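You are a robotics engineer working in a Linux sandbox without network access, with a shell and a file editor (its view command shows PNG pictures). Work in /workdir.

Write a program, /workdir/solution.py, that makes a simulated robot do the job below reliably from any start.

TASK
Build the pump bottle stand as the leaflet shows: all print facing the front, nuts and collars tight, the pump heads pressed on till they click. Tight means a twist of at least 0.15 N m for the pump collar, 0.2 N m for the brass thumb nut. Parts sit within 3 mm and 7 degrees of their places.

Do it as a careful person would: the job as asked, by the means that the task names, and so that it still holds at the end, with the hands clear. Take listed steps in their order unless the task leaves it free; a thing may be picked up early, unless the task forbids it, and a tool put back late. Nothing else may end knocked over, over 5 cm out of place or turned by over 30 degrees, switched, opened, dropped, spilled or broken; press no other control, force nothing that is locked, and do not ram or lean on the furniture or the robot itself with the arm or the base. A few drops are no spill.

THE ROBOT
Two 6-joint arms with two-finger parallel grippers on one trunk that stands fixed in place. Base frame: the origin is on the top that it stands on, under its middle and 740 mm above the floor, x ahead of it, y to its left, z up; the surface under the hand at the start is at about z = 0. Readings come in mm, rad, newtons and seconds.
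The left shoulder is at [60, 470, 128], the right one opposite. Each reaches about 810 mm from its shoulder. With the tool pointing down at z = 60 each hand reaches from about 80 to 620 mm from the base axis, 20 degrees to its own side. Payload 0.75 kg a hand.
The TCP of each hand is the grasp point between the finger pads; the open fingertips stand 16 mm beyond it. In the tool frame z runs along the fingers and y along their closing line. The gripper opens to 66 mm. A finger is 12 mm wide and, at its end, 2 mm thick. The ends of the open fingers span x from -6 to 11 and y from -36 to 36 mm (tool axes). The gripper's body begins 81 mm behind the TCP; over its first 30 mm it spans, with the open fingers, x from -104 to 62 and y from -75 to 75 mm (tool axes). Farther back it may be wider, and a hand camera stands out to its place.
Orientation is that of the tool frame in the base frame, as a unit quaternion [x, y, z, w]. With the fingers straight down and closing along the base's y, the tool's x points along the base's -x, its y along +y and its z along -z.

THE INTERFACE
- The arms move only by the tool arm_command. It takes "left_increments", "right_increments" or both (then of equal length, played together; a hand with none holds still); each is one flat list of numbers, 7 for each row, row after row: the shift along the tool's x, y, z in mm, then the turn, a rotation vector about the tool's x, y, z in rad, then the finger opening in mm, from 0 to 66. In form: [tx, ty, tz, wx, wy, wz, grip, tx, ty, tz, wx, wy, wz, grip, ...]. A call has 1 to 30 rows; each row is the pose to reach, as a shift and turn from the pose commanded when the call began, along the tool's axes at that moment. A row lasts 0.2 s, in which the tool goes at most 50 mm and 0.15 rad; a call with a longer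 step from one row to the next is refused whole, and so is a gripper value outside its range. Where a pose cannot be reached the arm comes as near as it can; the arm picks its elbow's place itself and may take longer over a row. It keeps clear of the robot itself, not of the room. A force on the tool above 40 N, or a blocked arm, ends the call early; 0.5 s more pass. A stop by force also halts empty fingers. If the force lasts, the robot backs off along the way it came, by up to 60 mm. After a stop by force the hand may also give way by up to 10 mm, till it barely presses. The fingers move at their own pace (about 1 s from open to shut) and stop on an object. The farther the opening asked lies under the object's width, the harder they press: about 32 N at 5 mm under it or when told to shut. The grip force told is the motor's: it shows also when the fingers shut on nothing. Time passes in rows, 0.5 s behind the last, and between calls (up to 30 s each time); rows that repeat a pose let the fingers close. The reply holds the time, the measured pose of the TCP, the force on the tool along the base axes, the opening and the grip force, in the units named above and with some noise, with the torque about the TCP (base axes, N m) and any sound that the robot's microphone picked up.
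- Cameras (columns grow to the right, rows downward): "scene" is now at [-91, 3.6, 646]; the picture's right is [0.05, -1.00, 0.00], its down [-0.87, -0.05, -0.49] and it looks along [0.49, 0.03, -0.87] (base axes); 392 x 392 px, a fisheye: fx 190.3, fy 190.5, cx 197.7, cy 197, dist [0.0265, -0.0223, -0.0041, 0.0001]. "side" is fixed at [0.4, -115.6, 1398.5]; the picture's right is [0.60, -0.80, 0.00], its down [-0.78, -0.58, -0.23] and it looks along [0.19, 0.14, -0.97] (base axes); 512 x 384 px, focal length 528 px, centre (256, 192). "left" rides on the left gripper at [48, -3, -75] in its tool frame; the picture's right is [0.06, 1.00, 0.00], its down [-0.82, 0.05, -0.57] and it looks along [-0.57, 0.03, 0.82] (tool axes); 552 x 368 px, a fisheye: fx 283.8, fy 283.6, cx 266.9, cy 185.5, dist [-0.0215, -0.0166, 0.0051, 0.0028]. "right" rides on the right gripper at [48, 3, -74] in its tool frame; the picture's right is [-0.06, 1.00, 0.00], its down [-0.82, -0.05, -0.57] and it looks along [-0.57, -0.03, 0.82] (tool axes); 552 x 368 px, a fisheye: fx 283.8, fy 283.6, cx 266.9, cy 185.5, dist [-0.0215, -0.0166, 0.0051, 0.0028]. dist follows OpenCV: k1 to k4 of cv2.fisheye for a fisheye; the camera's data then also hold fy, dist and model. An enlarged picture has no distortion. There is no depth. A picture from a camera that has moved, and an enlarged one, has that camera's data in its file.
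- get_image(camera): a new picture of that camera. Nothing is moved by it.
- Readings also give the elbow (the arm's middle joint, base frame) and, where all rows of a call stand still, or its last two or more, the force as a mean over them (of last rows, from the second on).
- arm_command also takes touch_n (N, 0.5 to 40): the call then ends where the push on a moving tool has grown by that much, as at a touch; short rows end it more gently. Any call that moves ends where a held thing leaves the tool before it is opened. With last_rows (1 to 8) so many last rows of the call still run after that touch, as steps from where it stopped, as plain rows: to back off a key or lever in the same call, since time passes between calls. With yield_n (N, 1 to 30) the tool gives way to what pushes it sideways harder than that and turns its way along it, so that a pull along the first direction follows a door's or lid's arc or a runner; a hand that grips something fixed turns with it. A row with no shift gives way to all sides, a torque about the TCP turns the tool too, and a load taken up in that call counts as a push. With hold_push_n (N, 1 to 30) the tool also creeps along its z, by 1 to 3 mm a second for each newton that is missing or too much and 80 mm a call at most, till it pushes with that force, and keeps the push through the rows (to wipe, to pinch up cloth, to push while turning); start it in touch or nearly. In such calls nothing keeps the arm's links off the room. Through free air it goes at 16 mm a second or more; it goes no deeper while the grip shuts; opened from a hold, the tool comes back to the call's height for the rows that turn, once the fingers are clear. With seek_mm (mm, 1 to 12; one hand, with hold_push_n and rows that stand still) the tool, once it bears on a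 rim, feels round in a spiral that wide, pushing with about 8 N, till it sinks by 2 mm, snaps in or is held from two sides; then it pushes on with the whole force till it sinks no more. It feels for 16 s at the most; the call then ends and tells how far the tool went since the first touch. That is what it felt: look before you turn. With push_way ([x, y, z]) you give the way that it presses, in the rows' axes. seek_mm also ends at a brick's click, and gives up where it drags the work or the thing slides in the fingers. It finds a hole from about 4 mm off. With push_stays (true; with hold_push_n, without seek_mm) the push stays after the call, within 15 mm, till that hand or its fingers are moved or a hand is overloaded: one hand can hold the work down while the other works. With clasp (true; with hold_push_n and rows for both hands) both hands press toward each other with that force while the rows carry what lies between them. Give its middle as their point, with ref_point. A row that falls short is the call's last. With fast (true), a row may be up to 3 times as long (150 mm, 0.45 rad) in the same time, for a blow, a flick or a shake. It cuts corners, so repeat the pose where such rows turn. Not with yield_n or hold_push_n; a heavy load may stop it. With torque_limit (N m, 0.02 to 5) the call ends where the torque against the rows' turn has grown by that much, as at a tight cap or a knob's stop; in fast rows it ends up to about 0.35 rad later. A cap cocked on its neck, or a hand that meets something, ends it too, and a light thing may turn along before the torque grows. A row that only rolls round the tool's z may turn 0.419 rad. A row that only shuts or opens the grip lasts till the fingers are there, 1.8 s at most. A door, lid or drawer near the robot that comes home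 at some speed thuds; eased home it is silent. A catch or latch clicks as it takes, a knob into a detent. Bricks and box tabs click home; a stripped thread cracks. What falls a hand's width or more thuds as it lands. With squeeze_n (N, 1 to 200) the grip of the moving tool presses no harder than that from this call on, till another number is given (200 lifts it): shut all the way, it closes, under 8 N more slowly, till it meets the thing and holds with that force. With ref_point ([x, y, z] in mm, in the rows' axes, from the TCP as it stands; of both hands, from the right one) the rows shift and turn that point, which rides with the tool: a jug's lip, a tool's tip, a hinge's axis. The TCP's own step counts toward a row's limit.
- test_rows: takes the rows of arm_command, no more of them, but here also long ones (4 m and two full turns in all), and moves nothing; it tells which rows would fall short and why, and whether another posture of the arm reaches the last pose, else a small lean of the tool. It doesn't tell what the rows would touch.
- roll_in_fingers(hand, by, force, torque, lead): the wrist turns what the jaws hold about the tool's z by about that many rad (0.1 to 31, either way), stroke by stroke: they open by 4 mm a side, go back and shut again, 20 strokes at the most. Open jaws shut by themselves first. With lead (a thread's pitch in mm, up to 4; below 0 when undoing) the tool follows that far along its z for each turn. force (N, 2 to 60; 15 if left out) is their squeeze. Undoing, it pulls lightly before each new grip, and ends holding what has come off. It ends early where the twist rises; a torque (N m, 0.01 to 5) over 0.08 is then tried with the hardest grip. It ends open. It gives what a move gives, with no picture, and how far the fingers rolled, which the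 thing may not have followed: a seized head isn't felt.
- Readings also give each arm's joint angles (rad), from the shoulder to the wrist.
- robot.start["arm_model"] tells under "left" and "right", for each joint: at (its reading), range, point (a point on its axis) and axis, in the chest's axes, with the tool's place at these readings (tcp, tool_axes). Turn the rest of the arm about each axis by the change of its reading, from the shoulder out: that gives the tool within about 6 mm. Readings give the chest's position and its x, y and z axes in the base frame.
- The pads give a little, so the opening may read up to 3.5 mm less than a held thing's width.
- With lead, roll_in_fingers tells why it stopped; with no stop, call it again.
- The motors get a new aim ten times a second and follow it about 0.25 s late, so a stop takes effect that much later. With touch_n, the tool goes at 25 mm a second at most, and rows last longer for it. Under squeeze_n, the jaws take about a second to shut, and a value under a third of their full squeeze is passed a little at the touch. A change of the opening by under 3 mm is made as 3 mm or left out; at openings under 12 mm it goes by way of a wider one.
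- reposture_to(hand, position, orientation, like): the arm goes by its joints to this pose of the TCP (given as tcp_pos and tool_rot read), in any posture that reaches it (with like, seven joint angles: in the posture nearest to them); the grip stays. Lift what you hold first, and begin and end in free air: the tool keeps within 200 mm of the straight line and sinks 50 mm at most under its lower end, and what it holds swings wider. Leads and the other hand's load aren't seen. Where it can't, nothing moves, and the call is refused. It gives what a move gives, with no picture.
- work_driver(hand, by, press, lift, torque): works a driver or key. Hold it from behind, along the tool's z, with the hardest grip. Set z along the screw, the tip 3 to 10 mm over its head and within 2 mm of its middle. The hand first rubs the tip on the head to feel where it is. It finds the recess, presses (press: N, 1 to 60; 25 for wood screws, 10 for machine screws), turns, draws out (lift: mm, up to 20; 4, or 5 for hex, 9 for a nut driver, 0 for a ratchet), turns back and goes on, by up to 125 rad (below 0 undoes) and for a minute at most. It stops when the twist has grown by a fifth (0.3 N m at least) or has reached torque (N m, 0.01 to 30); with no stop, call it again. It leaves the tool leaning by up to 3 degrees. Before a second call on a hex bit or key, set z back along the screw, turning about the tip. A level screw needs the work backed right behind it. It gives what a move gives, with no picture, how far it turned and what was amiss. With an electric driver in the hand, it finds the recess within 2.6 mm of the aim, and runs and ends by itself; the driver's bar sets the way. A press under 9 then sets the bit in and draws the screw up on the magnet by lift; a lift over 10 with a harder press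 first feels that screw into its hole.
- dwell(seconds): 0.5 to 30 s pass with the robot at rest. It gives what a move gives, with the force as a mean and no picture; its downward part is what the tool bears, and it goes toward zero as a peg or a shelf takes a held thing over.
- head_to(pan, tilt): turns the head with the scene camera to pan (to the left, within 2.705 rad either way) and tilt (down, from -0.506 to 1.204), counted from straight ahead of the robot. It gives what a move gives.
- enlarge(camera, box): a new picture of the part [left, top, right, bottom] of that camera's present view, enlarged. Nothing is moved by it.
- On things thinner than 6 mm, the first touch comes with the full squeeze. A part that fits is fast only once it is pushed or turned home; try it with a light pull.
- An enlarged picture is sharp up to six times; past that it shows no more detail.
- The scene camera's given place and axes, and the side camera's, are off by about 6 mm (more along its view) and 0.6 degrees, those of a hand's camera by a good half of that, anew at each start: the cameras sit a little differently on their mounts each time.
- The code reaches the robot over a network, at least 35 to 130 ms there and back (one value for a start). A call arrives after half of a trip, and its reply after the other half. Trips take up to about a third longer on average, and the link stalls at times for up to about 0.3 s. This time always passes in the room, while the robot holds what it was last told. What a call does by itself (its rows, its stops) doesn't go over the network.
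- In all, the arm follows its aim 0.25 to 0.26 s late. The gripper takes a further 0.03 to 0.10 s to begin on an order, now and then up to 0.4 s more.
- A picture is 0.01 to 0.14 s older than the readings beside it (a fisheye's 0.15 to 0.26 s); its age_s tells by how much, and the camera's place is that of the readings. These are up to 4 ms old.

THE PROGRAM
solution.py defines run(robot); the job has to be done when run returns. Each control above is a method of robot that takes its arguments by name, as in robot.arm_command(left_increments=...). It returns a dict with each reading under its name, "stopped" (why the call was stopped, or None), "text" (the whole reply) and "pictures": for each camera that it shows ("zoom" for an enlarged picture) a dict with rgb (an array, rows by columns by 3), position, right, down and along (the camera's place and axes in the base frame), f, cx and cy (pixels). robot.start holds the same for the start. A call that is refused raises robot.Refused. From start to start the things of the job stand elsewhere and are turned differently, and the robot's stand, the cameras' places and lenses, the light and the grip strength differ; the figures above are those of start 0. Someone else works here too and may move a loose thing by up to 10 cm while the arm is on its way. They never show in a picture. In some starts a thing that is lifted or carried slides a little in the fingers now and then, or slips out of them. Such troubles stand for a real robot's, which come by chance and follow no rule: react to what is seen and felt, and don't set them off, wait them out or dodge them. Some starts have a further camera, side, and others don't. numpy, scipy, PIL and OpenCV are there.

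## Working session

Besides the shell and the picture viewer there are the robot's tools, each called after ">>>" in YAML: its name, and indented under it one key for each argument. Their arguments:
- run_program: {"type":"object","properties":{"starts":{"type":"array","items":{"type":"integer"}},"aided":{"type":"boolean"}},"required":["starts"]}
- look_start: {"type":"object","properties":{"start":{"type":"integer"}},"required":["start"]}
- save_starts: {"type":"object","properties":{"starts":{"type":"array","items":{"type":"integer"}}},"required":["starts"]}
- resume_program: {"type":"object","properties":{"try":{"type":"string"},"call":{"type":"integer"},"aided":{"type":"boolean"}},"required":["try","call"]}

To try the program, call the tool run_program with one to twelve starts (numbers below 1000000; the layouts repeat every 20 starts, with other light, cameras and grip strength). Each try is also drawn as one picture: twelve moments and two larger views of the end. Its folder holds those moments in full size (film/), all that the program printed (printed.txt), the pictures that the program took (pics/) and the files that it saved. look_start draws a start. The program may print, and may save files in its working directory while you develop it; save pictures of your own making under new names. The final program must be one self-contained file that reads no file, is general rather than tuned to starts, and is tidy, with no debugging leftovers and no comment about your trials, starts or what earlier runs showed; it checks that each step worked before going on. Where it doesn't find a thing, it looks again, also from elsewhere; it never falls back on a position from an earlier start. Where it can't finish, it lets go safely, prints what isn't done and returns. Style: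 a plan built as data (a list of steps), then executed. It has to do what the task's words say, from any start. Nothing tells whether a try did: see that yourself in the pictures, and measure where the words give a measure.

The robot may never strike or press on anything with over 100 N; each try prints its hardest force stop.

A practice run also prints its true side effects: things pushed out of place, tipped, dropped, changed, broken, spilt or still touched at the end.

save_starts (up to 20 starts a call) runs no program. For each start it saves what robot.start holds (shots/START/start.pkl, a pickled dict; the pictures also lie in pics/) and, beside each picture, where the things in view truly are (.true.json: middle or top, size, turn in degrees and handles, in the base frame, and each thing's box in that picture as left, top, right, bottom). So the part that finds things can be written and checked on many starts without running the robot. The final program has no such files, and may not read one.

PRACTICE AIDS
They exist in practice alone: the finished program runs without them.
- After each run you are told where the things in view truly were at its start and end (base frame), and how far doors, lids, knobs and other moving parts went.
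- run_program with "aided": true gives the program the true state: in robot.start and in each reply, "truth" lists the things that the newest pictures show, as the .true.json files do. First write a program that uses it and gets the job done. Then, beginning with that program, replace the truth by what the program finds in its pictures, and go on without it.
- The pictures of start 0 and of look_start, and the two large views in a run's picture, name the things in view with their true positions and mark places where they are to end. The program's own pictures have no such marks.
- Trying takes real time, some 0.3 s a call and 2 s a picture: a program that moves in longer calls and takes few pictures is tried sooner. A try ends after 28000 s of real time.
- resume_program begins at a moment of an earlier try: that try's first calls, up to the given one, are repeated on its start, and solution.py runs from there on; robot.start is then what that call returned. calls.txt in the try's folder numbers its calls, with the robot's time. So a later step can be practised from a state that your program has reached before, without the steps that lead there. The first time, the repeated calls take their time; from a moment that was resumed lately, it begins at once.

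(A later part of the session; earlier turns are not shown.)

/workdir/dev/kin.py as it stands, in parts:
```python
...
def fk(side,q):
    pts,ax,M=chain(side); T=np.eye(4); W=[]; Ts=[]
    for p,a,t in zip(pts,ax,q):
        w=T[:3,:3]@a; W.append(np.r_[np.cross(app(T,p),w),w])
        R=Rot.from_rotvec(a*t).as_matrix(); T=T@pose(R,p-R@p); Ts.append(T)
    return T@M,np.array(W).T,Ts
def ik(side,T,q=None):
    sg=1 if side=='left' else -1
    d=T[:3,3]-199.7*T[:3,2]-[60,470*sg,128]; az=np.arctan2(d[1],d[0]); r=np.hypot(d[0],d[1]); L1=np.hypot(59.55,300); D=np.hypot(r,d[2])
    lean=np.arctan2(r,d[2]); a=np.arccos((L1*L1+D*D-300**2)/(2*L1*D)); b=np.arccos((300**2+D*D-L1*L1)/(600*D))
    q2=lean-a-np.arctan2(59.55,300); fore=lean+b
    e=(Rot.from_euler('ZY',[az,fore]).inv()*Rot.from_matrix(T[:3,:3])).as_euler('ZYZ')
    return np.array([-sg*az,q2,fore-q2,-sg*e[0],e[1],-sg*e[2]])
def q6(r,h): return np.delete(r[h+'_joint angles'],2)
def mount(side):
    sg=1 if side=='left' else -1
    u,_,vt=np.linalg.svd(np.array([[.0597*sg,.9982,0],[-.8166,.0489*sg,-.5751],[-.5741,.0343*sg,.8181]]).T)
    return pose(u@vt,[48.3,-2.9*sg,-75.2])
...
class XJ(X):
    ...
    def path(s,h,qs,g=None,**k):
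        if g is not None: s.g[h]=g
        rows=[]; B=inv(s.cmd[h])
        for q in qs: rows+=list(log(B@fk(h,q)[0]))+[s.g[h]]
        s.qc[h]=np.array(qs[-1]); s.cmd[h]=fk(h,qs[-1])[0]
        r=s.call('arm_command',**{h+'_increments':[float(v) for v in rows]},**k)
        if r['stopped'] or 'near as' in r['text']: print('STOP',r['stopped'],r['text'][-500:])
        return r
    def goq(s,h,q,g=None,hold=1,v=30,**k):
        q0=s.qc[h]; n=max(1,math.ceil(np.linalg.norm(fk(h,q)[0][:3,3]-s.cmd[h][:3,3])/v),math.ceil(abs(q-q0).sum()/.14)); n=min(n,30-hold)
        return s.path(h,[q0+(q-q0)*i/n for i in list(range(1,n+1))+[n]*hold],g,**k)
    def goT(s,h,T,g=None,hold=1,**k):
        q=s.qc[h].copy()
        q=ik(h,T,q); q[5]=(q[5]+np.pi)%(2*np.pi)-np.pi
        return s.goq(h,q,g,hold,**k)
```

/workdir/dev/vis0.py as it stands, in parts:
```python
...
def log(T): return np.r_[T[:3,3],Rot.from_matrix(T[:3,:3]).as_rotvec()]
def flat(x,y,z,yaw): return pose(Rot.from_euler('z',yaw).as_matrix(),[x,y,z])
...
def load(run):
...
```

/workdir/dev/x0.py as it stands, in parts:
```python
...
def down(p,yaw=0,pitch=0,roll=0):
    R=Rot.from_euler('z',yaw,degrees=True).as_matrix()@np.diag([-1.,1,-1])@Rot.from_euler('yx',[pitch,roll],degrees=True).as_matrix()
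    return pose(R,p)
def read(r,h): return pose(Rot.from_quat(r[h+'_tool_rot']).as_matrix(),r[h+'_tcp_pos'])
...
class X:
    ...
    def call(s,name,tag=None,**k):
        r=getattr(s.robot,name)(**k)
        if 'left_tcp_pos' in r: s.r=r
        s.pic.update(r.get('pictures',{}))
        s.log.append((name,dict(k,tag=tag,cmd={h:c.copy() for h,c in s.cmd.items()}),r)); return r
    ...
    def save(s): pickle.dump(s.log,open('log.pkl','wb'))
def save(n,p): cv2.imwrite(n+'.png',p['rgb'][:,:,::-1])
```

```bash
cd /workdir; cat > solution.py <<'E'
import sys; sys.path.insert(0,'/workdir/dev')
from kin import *
np.set_printoptions(precision=2,suppress=True,linewidth=250)
def run(robot):
    x=XJ(robot); rng=np.random.default_rng(0); D=np.array([3,18,6,4,5,3])/1000
    try:
        for h,sg in(('left',1),('right',-1)):
            T=down([280,350*sg,280]); r=x.call('reposture_to',hand=h,position=[280,350*sg,280],orientation=[0,1,0,0]); x.cmd[h]=T; x.qc[h]=ik(h,T)
        h='left'; T0=down([230,30,175],-70); x.goT(h,down([230,30,220],-70),hold=1)
        for V in ('plain','kick','back','dither','half'):
            E=[];F=[]
            for t in range(8):
                T=flat(*rng.normal(size=3)*[10,10,3],0)@T0; qs=ik(h,T)
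                lag=q6(x.r,h)-x.qc[h]; x.goq(h,ik(h,flat(*rng.normal(size=2)*15,35,0)@T)-[0,.025,.01,0,0,0]); 
                way=np.sign(qs-q6(x.r,h)); x.goq(h,qs-[0,.025,.01,0,0,0]+way*D,v=15,hold=0); e=[]
                for it in range(7):
                    q=q6(x.r,h); d=fk(h,q)[0][:3,3]-T[:3,3]; e.append(d); dq=qs-q; a=x.qc[h]
                    if it==6: break
                    if V=='plain': x.path(h,[a+dq])
                    if V=='half': x.path(h,[a+dq*.6])
                    if V=='kick':
                        mv=abs(dq)>[.001,.004,.002,.002,.002,.004]; k=mv*(np.sign(dq)-way)*D*.8; way=np.where(mv,np.sign(dq),way); x.path(h,[a+dq*mv+k])
                    if V=='back':
                        b=a+dq*.8; x.path(h,[b-way*(2*D+.008),b-way*(2*D+.008),b-way*D,b])
                    if V=='dither':
                        b=a+dq*.8; w=D*[2,0,1.5,2.5,2,2]; x.path(h,[b+w,b-w,b+w*.6,b-w*.6,b])
                q=q6(x.r,h); T1=fk(h,q)[0]
                if t%2: x.path(h,[x.qc[h]+[0,.017*k,0,0,0,0] for k in(.5,1)])
                else:
                    dq=ik(h,flat(0,0,-8,0)@T1)-q; x.path(h,[x.qc[h]+dq*k for k in(.5,1)])
                F.append(fk(h,q6(x.r,h))[0][:3,3]-T1[:3,3]); E.append(e)
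            E=np.array(E); print(V,'lat rms',np.sqrt((E[:,:,:2]**2).sum(2).mean(0)),'z rms',np.sqrt((E[:,:,2]**2).mean(0)),'best lat',np.linalg.norm(E[:,1:,:2],axis=2).min(1))
            print('   descent',np.array(F).T.round(1).tolist())
        print('lag before',(q6(x.r,h)-x.qc[h])*1e3); T=x.cmd[h]; r=x.call('reposture_to',hand=h,position=T[:3,3].tolist(),orientation=Rot.from_matrix(T[:3,:3]).as_quat().tolist()); print('lag after',(q6(x.r,h)-x.qc[h])*1e3)
    finally: x.save()
E
```

```text
(no output)
```

>>> run_program:
  starts: [13]
  aided: true

```text
start 13: the program ran to its end; ended at 410 s after 364 calls; force stops 0; side effects: none; picture: runs/011_start13/film.png
truly, at the start (base frame, mm): bottle stand middle [333.0, 86.0, 62.0], turned 14.0 degrees; shampoo bottle middle [415.0, 358.0, 65.0], turned -83.0 degrees; shampoo sign middle [251.0, 266.0, 17.0], turned -83.0 degrees; pump body middle [440.0, -200.0, 72.0], turned -90.0 degrees; conditioner bottle middle [426.0, 275.0, 65.0], turned -83.0 degrees; conditioner sign middle [233.0, 405.0, 17.0], turned -83.0 degrees; pump body middle [440.0, -270.0, 72.0], turned -90.0 degrees; body wash bottle middle [405.0, 442.0, 65.0], turned -83.0 degrees; body wash sign middle [242.0, 336.0, 17.0], turned -83.0 degrees; pump body middle [440.0, -340.0, 72.0], turned -90.0 degrees; locking bar middle [316.0, 346.0, 18.0], turned -83.0 degrees; pump collar middle [305.0, -200.0, 13.0], turned -90.0 degrees; pump head middle [364.0, -200.0, 17.0], turned -90.0 degrees; pump collar middle [305.0, -270.0, 13.0], turned -90.0 degrees; pump head middle [364.0, -270.0, 17.0], turned -90.0 degrees; pump collar middle [305.0, -340.0, 13.0], turned -90.0 degrees
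truly, at the end (base frame, mm): bottle stand middle [333.0, 86.0, 62.0], turned 14.0 degrees; shampoo bottle middle [415.0, 358.0, 65.0], turned -83.0 degrees; shampoo sign middle [251.0, 266.0, 17.0], turned -83.0 degrees; pump body middle [440.0, -200.0, 72.0], turned -90.0 degrees; conditioner bottle middle [426.0, 275.0, 65.0], turned -83.0 degrees; conditioner sign middle [233.0, 405.0, 17.0], turned -83.0 degrees; pump body middle [440.0, -270.0, 72.0], turned -90.0 degrees; body wash bottle middle [405.0, 442.0, 65.0], turned -83.0 degrees; body wash sign middle [242.0, 336.0, 17.0], turned -83.0 degrees; pump body middle [440.0, -340.0, 72.0], turned -90.0 degrees; locking bar middle [316.0, 346.0, 18.0], turned -83.0 degrees; pump collar middle [305.0, -200.0, 13.0], turned -90.0 degrees; pump head middle [364.0, -200.0, 17.0], turned -90.0 degrees; pump collar middle [305.0, -270.0, 13.0], turned -90.0 degrees; pump head middle [364.0, -270.0, 17.0], turned -90.0 degrees; pump collar middle [305.0, -340.0, 13.0], turned -90.0 degrees
plain lat rms [1.63 1.21 1.21 1.48 0.76 0.81 1.17] z rms [2.58 0.75 1.37 1.71 2.03 2.69 2.61] best lat [0.38 0.22 0.17 0.34 0.34 0.5  0.25 0.55]
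   descent [[0.2, -0.2, 0.0, -0.3, 0.9, -0.0, 0.5, 0.1], [-0.5, 1.1, -0.1, 0.4, -0.7, -1.1, -1.4, -0.4], [-6.3, -2.7, -6.3, -2.1, -3.3, -0.0, -5.1, -3.7]]
kick lat rms [1.9  1.4  1.34 1.39 0.99 1.68 1.06] z rms [2.64 1.52 2.01 2.54 2.23 1.65 2.88] best lat [0.84 0.42 0.31 0.52 0.29 0.56 0.18 0.22]
   descent [[1.3, 0.0, -0.4, 0.1, -0.5, 0.6, 0.6, -0.9], [-0.8, -0.1, 0.9, -0.3, -0.1, -0.6, -1.6, -1.4], [-3.7, -4.6, -7.4, -1.5, -6.4, -9.1, -3.9, -4.3]]
back lat rms [1.53 1.36 1.33 1.51 1.56 1.34 1.07] z rms [1.98 1.26 1.34 0.97 1.5  1.27 1.56] best lat [0.29 0.81 0.2  0.69 0.48 0.1  0.33 0.9 ]
   descent [[0.0, 1.1, 1.3, 0.1, 0.8, 0.3, 0.3, 0.9], [-0.0, -1.7, -0.7, -0.2, -1.5, -0.9, -0.9, -1.4], [-3.8, -5.3, -7.7, -0.6, -3.2, -10.1, -7.7, -8.8]]
dither lat rms [1.54 2.39 1.36 1.17 1.05 1.02 1.07] z rms [2.74 2.25 3.4  3.98 4.85 3.37 3.35] best lat [0.97 0.3  0.43 0.58 0.5  0.4  0.21 0.11]
   descent [[0.4, -0.2, -0.1, -0.7, -0.1, -0.1, -0.1, -0.6], [-0.9, 0.4, 0.2, 0.7, 0.2, 0.4, 0.2, -1.2], [-3.9, -3.4, -6.3, 0.9, -7.8, -0.6, -5.4, -4.5]]
half lat rms [1.14 1.25 1.04 0.81 1.34 0.88 0.93] z rms [2.35 1.43 1.44 1.44 1.5  1.83 1.52] best lat [0.29 0.45 0.58 0.24 0.26 0.28 0.8  0.54]
   descent [[0.4, 0.1, 0.2, 0.8, 0.2, -0.2, 0.4, 0.6], [-1.0, -0.3, -0.4, -1.0, -0.5, 0.4, -1.2, -1.4], [-6.3, -0.9, -6.1, 0.6, -5.4, 0.5, -4.4, -4.6]]
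lag before [-0.09  4.33  3.43 -2.   -2.69 -0.53]
lag after [-0.09  4.33  6.43 -2.   -2.69 -0.53]
```

```bash
cd /workdir/dev; python3 - <<'E'
from kin import *
D=load('005_start3'); ims=[]
for t in ('f66','f24','f0'):
    e=[e for e in D if e['tag']==t][0]; ims.append(cv2.convertScaleAbs(e['pic']['rgb'][:,:,::-1],alpha=1.6)); print(e['hand'],e['r'][e['hand']+'_grip_width'])
top=np.hstack(ims); ims=[]
for t in ('fz66','fz24','fz0'):
    e=[e for e in D if e['tag']==t][0]; ims.append((255*(e['pic']['rgb'][:,:,::-1]/255.)**.55).astype(np.uint8))
cv2.imwrite('/workdir/pics/t.png',np.vstack([top,np.hstack(ims)]))
E
ls ../runs/005_start3/*.png
```

```text
left 65.9
left 23.9
left 0.0
../runs/005_start3/film.png
../runs/005_start3/grip-90.png
../runs/005_start3/grip0.png
../runs/005_start3/grip90.png
```

View /workdir/pics/t.png

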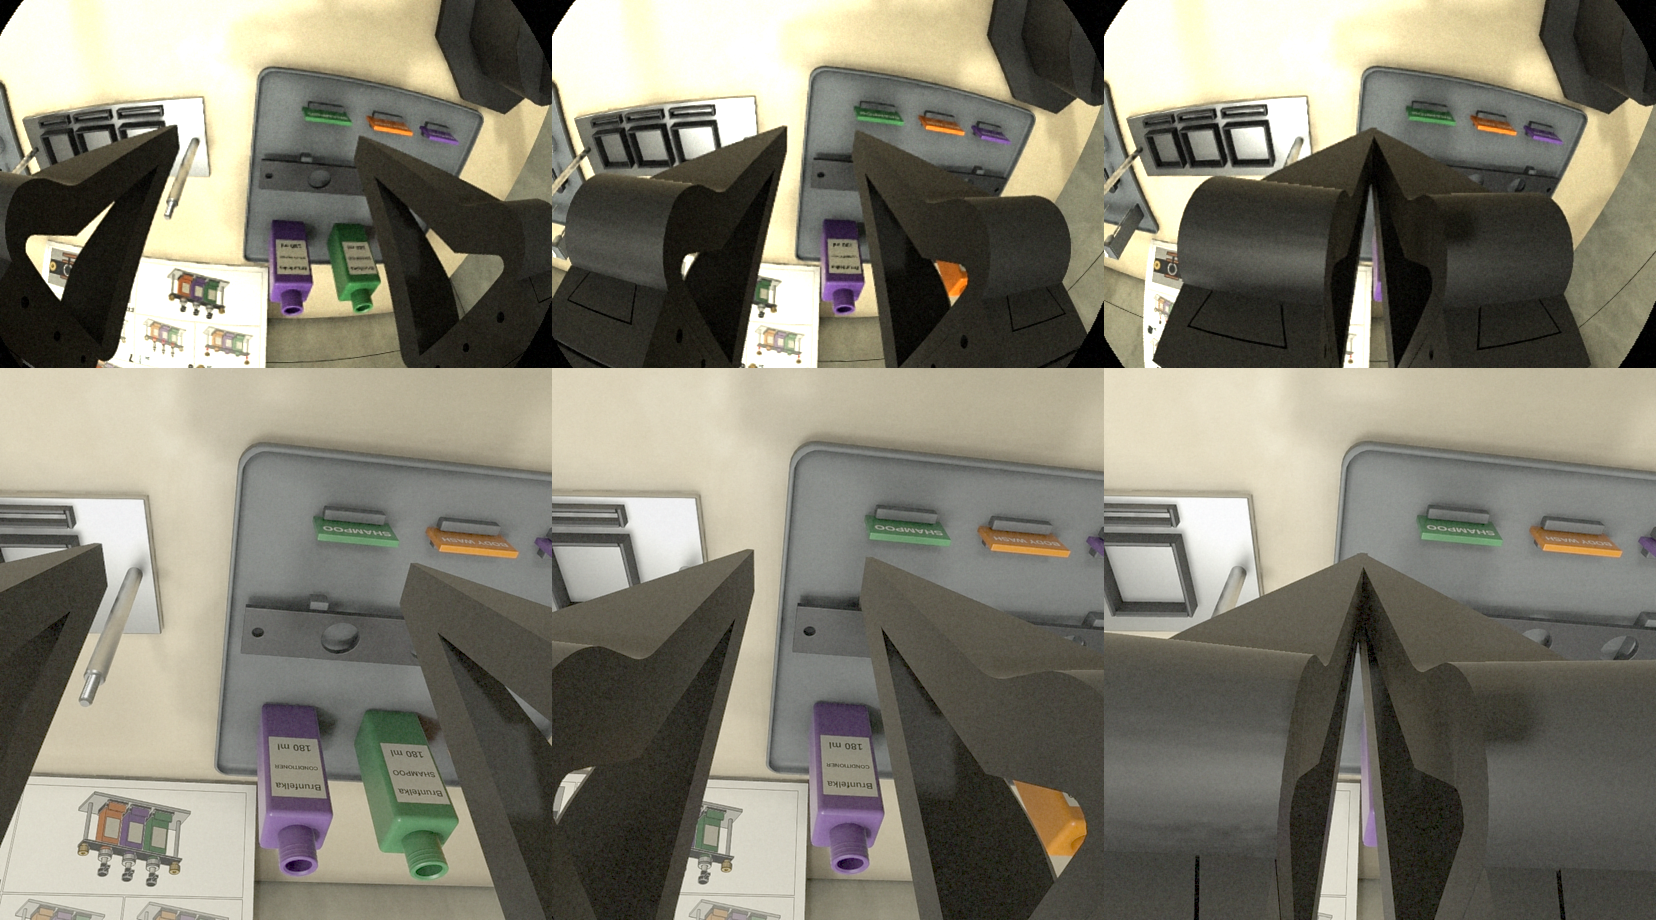

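```bash
mkdir -p /workdir/src; cd /workdir/src
cat > p1_geometry.py <<'E'
"""Builds the pump bottle stand with two arms.

Things are found by matching the edges of their known shapes against camera pictures.
One Kalman filter holds their poses together with the errors of the arms, so each picture
also calibrates the hand that took it. The job is the list PLAN at the end of this file.
Lengths are in mm, angles in rad, poses are 4 x 4 matrices.
"""
import itertools
import math
from collections import namedtuple

import cv2
import numpy as np
from scipy.linalg import block_diag
from scipy.spatial import ConvexHull
from scipy.spatial.transform import Rotation

X, Y, Z = np.eye(3)
DEG = math.pi / 180


class Trouble(Exception):
    """A step, or one attempt at it, did not work."""


# ---------------------------------------------------------------- geometry

def norm(v):
    return np.linalg.norm(v, axis=-1)


def unit(v):
    return v / np.maximum(norm(v), 1e-12)[..., None]


def wrap(angle, period=2 * math.pi):
    return (angle + period / 2) % period - period / 2


def pose(rotation, place):
    T = np.eye(4)
    T[:3, :3], T[:3, 3] = rotation, place
    return T


def inv(T):
    return pose(T[:3, :3].T, -T[:3, :3].T @ T[:3, 3])


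def apply(T, points):
    return np.asarray(points, float) @ T[:3, :3].T + T[:3, 3]


def turn(vector):
    """The pose that turns by a rotation vector."""
    return pose(cv2.Rodrigues(np.array(vector, float))[0], 0)


def flat(x=0.0, y=0.0, z=0.0, yaw=0.0):
    """A shift with a turn about z."""
    c, s = math.cos(yaw), math.sin(yaw)
    return pose([[c, -s, 0], [s, c, 0], [0, 0, 1]], [x, y, z])


def twist(six):
    return flat(*six[:3]) @ turn(six[3:])


def untwist(T):
    return np.r_[T[:3, 3], Rotation.from_matrix(T[:3, :3]).as_rotvec()]


def yaw_of(T):
    return math.atan2(T[1, 0], T[0, 0])


def tilt_of(T):
    return math.acos(np.clip(T[2, 2], -1, 1))


def downward(x=0.0, y=0.0, z=0.0, yaw=0.0, lean=0.0):
    """A tool pointing down, its camera looking toward yaw; lean swings the fingers that way."""
    return flat(x, y, z, yaw) @ turn((math.pi - lean) * Y)
E
cat > p2_shape.py <<'E'


# ---------------------------------------------------------------- shapes

class Shape:
    """Sample points on the edges of a thing, and convex solids that hide what is behind them."""

    def __init__(self, step=2.0):
        self.step = step
        self.edges = np.zeros((0, 15))
        self.solids = []

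    def _add(self, points, tangent, face1, face2, radius, crease, tone):
        parts = (points, tangent, face1, face2, [radius], [crease], [tone])
        rows = [np.broadcast_to(p, (len(points), np.shape(p)[-1])) for p in parts]
        self.edges = np.vstack([self.edges, np.hstack(rows)])

    def line(self, a, b, face1, face2, radius=0.0, crease=True, tone=0):
        """The edge between two faces (given by their normals), rounded by radius.

        A crease also shows where both faces are seen. Tone -1 says that the thing is darker
        than what lies beside its outline, +1 that it is lighter.
        """
        a, b = np.array(a, float), np.array(b, float)
        count = max(1, round(norm(b - a) / self.step))
        points = a + np.outer((np.arange(count) + 0.5) / count, b - a)
        self._add(points, unit(b - a), face1, face2, radius, crease, tone)

    def rim(self, middle, a, b, up=1, out=1, cut=0.0, **style):
        """A level rectangle of half sides a and b; out = -1 makes it the rim of a hole."""
        for side in (1, -1):
            for along, across, length, width in ((X, Y, a, b), (Y, X, b, a)):
                centre, half = middle + side * width * across, (length - cut) * along
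                self.line(centre - half, centre + half, up * Z, out * side * across, **style)

    def solid(self, corners):
        self.solids.append(ConvexHull(corners).equations)

    def box(self, low, high):
        self.solid(list(itertools.product(*zip(low, high))))

    def block(self, low, high, radius=0.0, foot=True, **style):
        """A box with rounded edges."""
        low, high = np.array(low, float), np.array(high, float)
        middle, (a, b, c) = (low + high) / 2, (high - low) / 2 - radius
        for up in (1, -1) if foot else (1,):
            self.rim(middle + up * c * Z, a, b, up, radius=radius, **style)
        for i, j in itertools.product((1, -1), repeat=2):
            corner = middle + [i * a, j * b, 0]
            self.line(corner - c * Z, corner + c * Z, i * X, j * Y, radius, **style)
        self.box(low + 0.3 * radius, high - 0.3 * radius)

    def lathe(self, profile, at=(0, 0), solid=True):
        """A round thing. The profile lists (radius, height, show) with the stuff on its right.

        In show, 'o' adds the outline at that corner, 'c' also its crease, and '|' the two
        sides of the stretch that follows.
        """
        centre = np.r_[at, 0.0]
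        steps = np.diff([p[:2] for p in profile], axis=0)
        faces = unit(steps[:, ::-1] * [-1.0, 1.0])
        for i, (r, z, show) in enumerate(profile):
            if 'o' in show or 'c' in show:
                out = circle(max(12, round(2 * math.pi * r / self.step)))
                one, two = (f[0] * out + f[1] * Z for f in faces[i - 1:i + 1])
                self._add(centre + r * out + z * Z, np.cross(Z, out), one, two, 0, 'c' in show, 0)
            if i == len(steps):
                break
            r2, z2 = profile[i + 1][:2]
            if '|' in show:
                for side in (1, -1):
                    self.line(centre + z * Z, centre + z2 * Z, 0 * Z, side * Z, r)
            if solid and z2 < z:
                rings = r * circle(16) + z * Z, r2 * circle(16) + z2 * Z
                self.solid(centre + np.vstack(rings))

    def outline(self, eye):
        """The edge points that face the eye: place, tangent, outward direction and tone."""
        point, tangent, one, two = (self.edges[:, i:i + 3] for i in (0, 3, 6, 9))
        radius, crease, tone = self.edges[:, 12:].T
        sight = unit(eye - point)
        seen1, seen2 = (one * sight).sum(1), (two * sight).sum(1)
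        rod = ~one.any(1)
        border = rod | ((seen1 > 0) != (seen2 > 0))
        shown = border | ((np.minimum(seen1, seen2) > 0.03) & (crease > 0))
        out = unit(np.cross(tangent, sight))
        out *= np.where(rod, two[:, 2], np.sign((out * (one + two)).sum(1) + 1e-9))[:, None]
        graze = np.minimum(radius / (norm(np.cross(tangent, eye - point)) + 1e-9), 0.9)[:, None]
        toward = unit(sight - tangent * (tangent * sight).sum(1)[:, None])
        bulge = np.where(border[:, None], out * np.sqrt(1 - graze ** 2) + toward * graze,
                         unit(one + two))
        point = point + radius[:, None] * bulge
        shown[shown] = ~self.hides(eye, point[shown], -0.3)
        return point[shown], tangent[shown], out[shown], (tone * border)[shown]

    def hides(self, eye, points, margin):
        """Which points lie behind the solids, when these are grown by the margin."""
        hidden = np.zeros(len(points), bool)
        rays = points - eye
        for planes in self.solids:
            speed = rays @ planes[:, :3].T + 1e-12
            meet = (margin - planes[:, 3] - planes[:, :3] @ eye) / speed
            enter = np.where(speed < 0, meet, -np.inf).max(1)
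            leave = np.where(speed > 0, meet, np.inf).min(1)
            hidden |= (enter < leave) & (leave > 0) & (enter < 1 - 0.5 / norm(rays))
        return hidden


def circle(count):
    angles = np.arange(count) * 2 * math.pi / count
    return np.c_[np.cos(angles), np.sin(angles), 0 * angles]
E
cat > p4_view.py <<'E'


# ---------------------------------------------------------------- pictures

class View:
    """One picture, with the camera's pose as read."""

    BINS = 8

    def __init__(self, picture, arm=None):
        self.arm = arm
        self.rgb = picture['rgb']
        self.light = ((self.rgb / 255.0) ** 2.2).astype(np.float32)
        self.size = np.array(self.rgb.shape[1::-1])
        self.focal = np.array([picture['f'], picture.get('fy', picture['f'])])
        self.centre = np.array([picture['cx'], picture['cy']]) - 0.5
        self.fisheye = picture.get('dist')
        self.T = camera_pose(picture)
        self.joints = arm.joints_for(self.T @ inv(arm.mount)) if arm else None
        self.opening = arm.opening if arm else None
        self._maps = {}

    def project(self, points):
        """Pixels of points given in the camera's frame."""
        if self.fisheye is None:
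            return self.centre + self.focal * points[..., :2] / np.maximum(points[..., 2:], 1e-3)
        off = np.maximum(norm(points[..., :2]), 1e-9)
        angle = np.arctan2(off, points[..., 2])
        angle = angle * np.polyval([*self.fisheye[::-1], 1], np.minimum(angle, 1.4) ** 2)
        return self.centre + self.focal * points[..., :2] * (angle / off)[..., None]

    def inside(self, pixels):
        ok = np.all((pixels > 3) & (pixels < self.size - 4), axis=-1)
        return ok if self.fisheye is None else ok & (norm((pixels - self.centre) / self.focal) < 1)

    def colours(self, points):
        """The light at points given in the camera's frame."""
        column, row = np.clip(np.round(self.project(points)), 0, self.size - 1).astype(int).T
        return self.light[row.T, column.T]

    def crossings(self, pixels, normals, reach, tone):
        """Edges on short lines through the pixels: their offsets and strengths (0 to 1)."""
        along = np.arange(-reach - 1.5, reach + 1.51, 0.5)
        aside = np.arange(-1.5, 1.6)[:, None] * (normals[:, ::-1] * [1, -1])[:, None, None]
        grid = pixels[:, None, None] + along[:, None, None] * normals[:, None, None] + aside
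        grid = grid.astype(np.float32).reshape(len(pixels), -1, 2)
        line = cv2.remap(self.light, grid, None, cv2.INTER_LINEAR, None, cv2.BORDER_REPLICATE)
        line = line.reshape(len(pixels), len(along), 4, 3).mean(2)
        slope = line[:, 4:] - line[:, :-4] + line[:, 3:-1] - line[:, 1:-3]
        level = (line.mean(1, keepdims=True) + line.mean((1, 2), keepdims=True)) / 2
        steep = norm(slope / (level + 0.01))
        before, here, after = steep[:, :-2], steep[:, 1:-1], steep[:, 2:]
        shift = 0.5 * (before - after) / np.minimum(before - 2 * here + after, -1e-9)
        contrast = norm(slope / ((line[:, 4:] + line[:, :-4]) / 2 + 0.015))[:, 1:-1] / 3
        real = (here >= before) & (here > after) & (slope.sum(2)[:, 1:-1] * tone[:, None] <= 0)
        return along[3:-3] + 0.5 * np.clip(shift, -1, 1), real * np.clip(contrast / 0.25 - 0.2, 0, 1)

    def nearness(self, spread):
        """For each direction, how near each pixel is to an edge that runs that way."""
        if spread not in self._maps:
            image = np.log(cv2.GaussianBlur(self.light, (0, 0), 0.9) + 0.012)
            dx, dy = (cv2.Sobel(image, cv2.CV_32F, *d, scale=1 / 8) for d in ((1, 0), (0, 1)))
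            flow = (dx * dx - dy * dy).mean(2) + 2j * (dx * dy).mean(2)
            steep = np.sqrt(np.abs(flow))
            crest = steep > 0.8 * cv2.dilate(steep, np.ones((3, 3)))
            strength = crest * np.clip(steep / 0.05 - 0.35, 0, 1)
            maps = []
            for way in np.arange(self.BINS) * 2 * math.pi / self.BINS:
                match = np.clip(np.cos(np.angle(flow) - way) * 2.5 - 1.2, 0, 1)
                edges = (strength * match).astype(np.float32)
                wide = cv2.dilate(edges, np.ones((2 * spread + 1,) * 2))
                near = cv2.GaussianBlur(wide, (0, 0), 0.7 * spread)
                maps.append(near - 0.6 * cv2.blur(near, (12 * spread + 1,) * 2))
            self._maps[spread] = np.pad(np.array(maps)[:, 1:-1, 1:-1], ((0, 0), (1, 1), (1, 1)))
        return self._maps[spread]

    def samples(self, shape, seen, screens=()):
        """The visible edge points of a shape at the pose seen: points, pixels, normals, tones.

        Screens are (shape, pose in the camera) of other things that may stand in the way.
        """
        points, tangent, out, tone = shape.outline(inv(seen)[:3, 3])
        placed = apply(seen, points)
        keep = self.inside(self.project(placed)) & (placed[:, 2] > 5)
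        for other, T in screens:
            keep[keep] = ~other.hides(inv(T)[:3, 3], apply(inv(T), placed[keep]), 0.8)
        points, pixels = points[keep], self.project(placed[keep])
        ahead = unit(self.project(apply(seen, points + 0.1 * tangent[keep])) - pixels)
        beside = self.project(apply(seen, points + 0.1 * out[keep])) - pixels
        normals = ahead[:, ::-1] * [1, -1]
        normals *= np.where((normals * beside).sum(1) < 0, -1, 1)[:, None]
        return points, pixels, normals, tone[keep]

    def sweep(self, shape, seen, shifts, spread, screens=()):
        """How well the edges match when the shape is moved by each shift (camera frame)."""
        points, _, normals, _ = self.samples(shape, seen, screens)
        if len(points) < 10:
            return np.zeros(len(shifts))
        some = np.linspace(0, len(points) - 1, min(len(points), 90)).astype(int)
        ways = np.round(np.arctan2(*normals[some].T[::-1]) * self.BINS / math.pi).astype(int)
        placed = (apply(seen, points[some]) + shifts[:, None]).astype(np.float32)
        pixels = np.clip(self.project(placed) + 0.5, 0, self.size - 1).astype(int)
        return self.nearness(spread)[ways % self.BINS, pixels[..., 1], pixels[..., 0]].mean(1)

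    def pull(self, shape, seen, blur, screens=()):
        """A function that tells, for a pose near seen, how the picture's edges pull on it.

        It gives the information matrix and the pull on a twist in the camera's frame, and the
        share of the edge points that lie on an edge.
        """
        points, pixels, normals, tone = self.samples(shape, seen, screens)
        if len(points) < 10:
            return lambda T: (np.zeros((6, 6)), np.zeros(6), 0.0)
        offsets, strength = self.crossings(pixels, normals, round(2 + 1.6 * blur), tone)
        placed = apply(seen, points)
        moved = np.stack([self.project(placed + 0.01 * e) - pixels for e in (X, Y, Z)], 1)
        slope = (moved * normals[:, None]).sum(2) / 0.01
        slope = np.hstack([slope, np.cross(placed, slope)])

        def forces(T):
            gap = offsets - (normals * (self.project(apply(T, points)) - pixels)).sum(1)[:, None]
            vote = strength * np.exp(-0.5 * (gap / blur) ** 2)
            total = vote.sum(1) + 1e-9
            trust = total / (total + 0.25)
            weight = trust / blur ** 2 * min(1.0, 100 / len(points))
            return (slope.T @ (slope * weight[:, None]),
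                    slope.T @ (weight * (vote * gap).sum(1) / total), (trust > 0.45).mean())
        return forces


def camera_pose(picture):
    u, _, vt = np.linalg.svd(np.array([picture['right'], picture['down'], picture['along']]).T)
    return pose(u @ vt, picture['position'])
E
cat > p5_belief.py <<'E'


# ---------------------------------------------------------------- what is known

class Belief:
    """A Kalman filter over named blocks of small errors."""

    def __init__(self):
        self.blocks = {}
        self.mean = np.zeros(0)
        self.cov = np.zeros((0, 0))

    def reset(self, key, spread):
        """Forget all about a block and give it these standard deviations."""
        if key not in self.blocks:
            self.blocks[key] = np.arange(len(self.mean), len(self.mean) + len(spread))
            self.mean = np.r_[self.mean, np.zeros(len(spread))]
            self.cov = block_diag(self.cov, np.eye(len(spread)))
        self.fade(key, 0.0, spread)

    def fade(self, key, kept, noise):
        """Keep a share of what is known about a block, and add noise."""
        i = self.blocks[key]
        self.mean[i] *= kept
        self.cov[i] *= kept
        self.cov[:, i] *= kept
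        self.cov[i, i] += np.square(noise)

    def __getitem__(self, key):
        return self.mean[self.blocks[key]]

    def slopes(self, predict, keys):
        """The predicted pose, and how it twists with each error in these blocks."""
        T = predict()
        slopes = np.zeros((6, len(self.mean)))
        for i in np.concatenate([self.blocks[key] for key in keys]):
            self.mean[i] += 1e-4
            change = predict() @ inv(T)
            self.mean[i] -= 1e-4
            spin = (change - change.T)[[2, 0, 1], [1, 2, 0]] / 2
            slopes[:, i] = np.r_[change[:3, 3], spin] / 1e-4
        return T, slopes

    def fit(self, predict, keys, pull, start, blurs):
        """Pull the predicted pose onto the edges of a picture; nothing is kept yet.

        Gives the new mean and covariance, the share of matched edge points, and the surprise
        (the size of the change in standard deviations).
        """
        prior, T = self.mean.copy(), start
        for blur in blurs:
            forces = pull(T, blur)
            base, slopes = self.slopes(predict, keys)
            gain = self.cov @ slopes.T
            stiffness = np.linalg.inv(slopes @ gain)
            for _ in range(5):
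                info, force, share = forces(T)
                change = untwist(T @ inv(base)) + slopes @ (self.mean - prior)
                step = np.linalg.solve(info + stiffness, force - stiffness @ change)
                T, change = twist(step) @ T, change + step
            self.mean = prior + gain @ stiffness @ change
        mean, self.mean = self.mean, prior
        learnt = stiffness - stiffness @ np.linalg.solve(info + stiffness, stiffness)
        cov = self.cov - gain @ learnt @ gain.T
        return Fit(mean, (cov + cov.T) / 2, share, math.sqrt(change @ stiffness @ change), T)


Fit = namedtuple('Fit', 'mean cov share surprise seen')
E
cd ../runs/004_start2; python3 - <<'E'
import cv2,numpy as np
ims=[cv2.imread(n+'.png') for n in ('nut_side','col_side','body_obl','bot_side','head_top','sign_end')]
ims=[(255*(i/255.)**.75).astype(np.uint8) for i in ims]
cv2.imwrite('/workdir/pics/t.png',np.vstack([np.hstack(ims[:3]),np.hstack(ims[3:])]))
E
```

```text
(no output)
```

```bash
cd /workdir/dev; python3 - <<'E'
from kin import *
np.set_printoptions(precision=2,suppress=True,linewidth=200)
A={'left':[],'right':[]}
for s in range(20):
    r=pickle.load(open(f'/workdir/shots/{s}/start.pkl','rb'))
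    for h in A:
        m=r['arm_model'][h]; q=np.delete(m['at'],2); T=fk(h,q)[0]; v=View(r['pictures'][h])
        A[h].append(np.r_[T[:3,3]-m['tcp']-[0,0,128],r['chest position'],log(inv(mount(h))@inv(T)@v.T)*[1,1,1,1e3,1e3,1e3],(q-q6(r,h))*1e3])
for h in A: print(h); print(np.mean(A[h],0)); print(np.std(A[h],0))
print(np.array(A['left'])[:6,6:12])
E
```

```text
left
[ -0.09   0.01   0.01  -0.02  -0.02 127.98   0.39  -0.01   0.41  -0.54   0.45  -0.87   0.06   0.    -0.11   0.11  -0.    -0.14]
[0.03 0.03 0.05 0.12 0.12 0.14 0.45 0.53 0.41 0.9  0.76 0.65 0.52 0.46 0.56 0.46 0.53 0.71]
right
[ -0.08   0.01   0.01  -0.02  -0.02 127.98   0.26   0.14  -0.28  -0.59  -0.6    0.52  -0.13  -0.06  -0.19  -0.09  -0.1    0.15]
[0.03 0.04 0.03 0.12 0.12 0.14 0.73 0.51 0.42 0.87 0.78 0.58 0.66 0.64 0.71 0.63 0.51 0.59]
[[ 0.06  0.84  1.   -0.84  0.41 -0.37]
 [ 0.16 -0.45 -0.23 -0.02  0.33 -0.99]
 [ 0.64 -0.28  0.37  0.15  0.99 -1.72]
 [ 0.53 -0.41  0.03  0.19  0.15 -1.95]
 [ 0.92 -0.11  0.21 -0.81 -1.16 -0.15]
 [ 0.43  0.99  1.1  -1.89 -0.39 -1.52]]
```

```bash
cd /workdir/dev; python3 - <<'E'
from kin import *
np.set_printoptions(precision=4,suppress=True,linewidth=200)
A={'left':[],'right':[]}
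for s in range(20):
    r=pickle.load(open(f'/workdir/shots/{s}/start.pkl','rb'))
    for h in A:
        v=View(r['pictures'][h]); A[h].append(log(inv(read(r,h))@v.T))
for h in A: print(h); print(np.mean(A[h],0)); print(np.std(A[h],0)); print(np.array(A[h])[:5])
for run in ('005_start3','005_start7'):
  for h in A:
    B=[log(inv(read(e['r'],h))@View(e['pic']).T) for e in load(run) if e['hand']==h]; print(run,h,np.mean(B,0),np.std(B,0))
E
```

```text
left
[ 48.0721  -2.5712 -74.9021  -0.49    -0.4614   1.4598]
[0.663  0.4656 0.1828 0.001  0.0016 0.001 ]
[[ 47.0002  -2.7998 -74.8512  -0.4897  -0.4606   1.4607]
 [ 49.0025  -2.9975 -75.1368  -0.4896  -0.4634   1.4597]
 [ 48.245   -2.2952 -74.9442  -0.4879  -0.4598   1.459 ]
 [ 48.5965  -2.4453 -75.0294  -0.4897  -0.4596   1.4582]
 [ 48.5009  -2.0991 -74.9336  -0.4909  -0.4634   1.4616]]
right
[ 48.432    3.0602 -75.5636  -0.4684  -0.4983   1.5745]
[0.6737 0.7486 0.2129 0.0013 0.0011 0.0009]
[[ 48.062    3.8486 -75.4558  -0.4695  -0.4982   1.5738]
 [ 48.5014   1.8907 -75.5316  -0.4677  -0.4978   1.574 ]
 [ 49.0065   2.8935 -75.6359  -0.4692  -0.4972   1.5729]
 [ 49.2008   2.5396 -75.6375  -0.4685  -0.4987   1.5742]
 [ 49.1015   3.0895 -75.8364  -0.4673  -0.4993   1.5765]]
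005_start3 left [ 48.3776  -2.6967 -74.9201  -0.4895  -0.4619   1.4588] [0.4105 0.5764 0.1906 0.0014 0.0013 0.0009]
005_start3 right [ 48.3816   2.9996 -75.4933  -0.4685  -0.4977   1.5735] [0.5327 0.6705 0.2891 0.0013 0.0015 0.0008]
005_start7 left [ 48.3606  -3.1512 -75.0134  -0.491   -0.4613   1.459 ] [0.5546 0.4687 0.375  0.0014 0.0015 0.0008]
005_start7 right [ 48.3316   2.6064 -75.6672  -0.4698  -0.4981   1.5739] [0.5003 0.6866 0.2286 0.0013 0.0017 0.001 ]
```

```bash
cd /workdir/dev; python3 - <<'E'
from kin import *
np.set_printoptions(precision=2,suppress=True,linewidth=200)
M={'left':twist(np.array([48.3,-2.8,-74.95,-.49,-.4614,1.4595])),'right':twist(np.array([48.35,2.85,-75.57,-.4688,-.498,1.574]))}
A=[]
for s in range(20):
    r=pickle.load(open(f'/workdir/shots/{s}/start.pkl','rb'))
    for h in M:
        v=View(r['pictures'][h]); A.append([np.delete(r['arm_model'][h]['at'],2),q6(r,h),ik(h,read(r,h)),ik(h,v.T@inv(M[h]))])
A=np.array(A)*1e3; N=['at','q6','tcp','cam']
for i in range(4):
    for j in range(i): print(N[i],N[j],np.std(A[:,i]-A[:,j],0))
for i in range(4): print(N[i],'quantum',[round(abs(np.exp(2j*np.pi*A[:,i,k]/1.53398).mean()),2) for k in range(6)])
L=pickle.load(open('/workdir/runs/008_start2/log.pkl','rb')); C=[]
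for i,(n,k,r) in enumerate(L):
    if n=='enlarge':
        v=View(r['pictures']['zoom']); r0=L[i-1][2]; h=k['camera']; C.append((v.T@inv(M[h]))[:3,3]-read(r0,h)[:3,3])
print(np.array(C)[::4].T)
E
```

```text
q6 at [0.61 0.56 0.64 0.56 0.52 0.67]
tcp at [0.5  0.87 1.29 0.85 1.17 0.75]
tcp q6 [0.83 1.   1.44 1.1  1.24 0.89]
cam at [1.48 2.77 4.13 0.76 1.78 1.9 ]
cam q6 [1.51 2.94 4.24 0.87 1.72 2.19]
cam tcp [1.52 2.88 4.18 1.02 1.99 2.09]
at quantum [np.float64(0.04), np.float64(0.3), np.float64(0.12), np.float64(0.07), np.float64(0.18), np.float64(0.29)]
q6 quantum [np.float64(0.13), np.float64(0.01), np.float64(0.19), np.float64(0.48), np.float64(0.07), np.float64(0.09)]
tcp quantum [np.float64(0.07), np.float64(0.28), np.float64(0.17), np.float64(0.22), np.float64(0.19), np.float64(0.09)]
cam quantum [np.float64(0.3), np.float64(0.25), np.float64(0.03), np.float64(0.09), np.float64(0.09), np.float64(0.19)]
[[-0.96 -0.81 -0.44 -0.56 -0.84 -0.56 -0.58 -0.74 -0.7  -0.68 -0.61 -0.61 -0.62 -0.9  -0.64 -0.56 -0.6  -0.73]
 [ 0.27  0.01  0.04 -0.04 -0.13  0.17 -0.21  0.26  0.05  0.11  0.09  0.09  0.08  0.2   0.33  0.11  0.1   0.01]
 [-0.25  0.01  0.19 -0.07  0.05  0.12  0.03  0.09 -0.11  0.02 -0.18 -0.06  0.02  0.12  0.07 -0.21 -0.11 -0.04]]
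```

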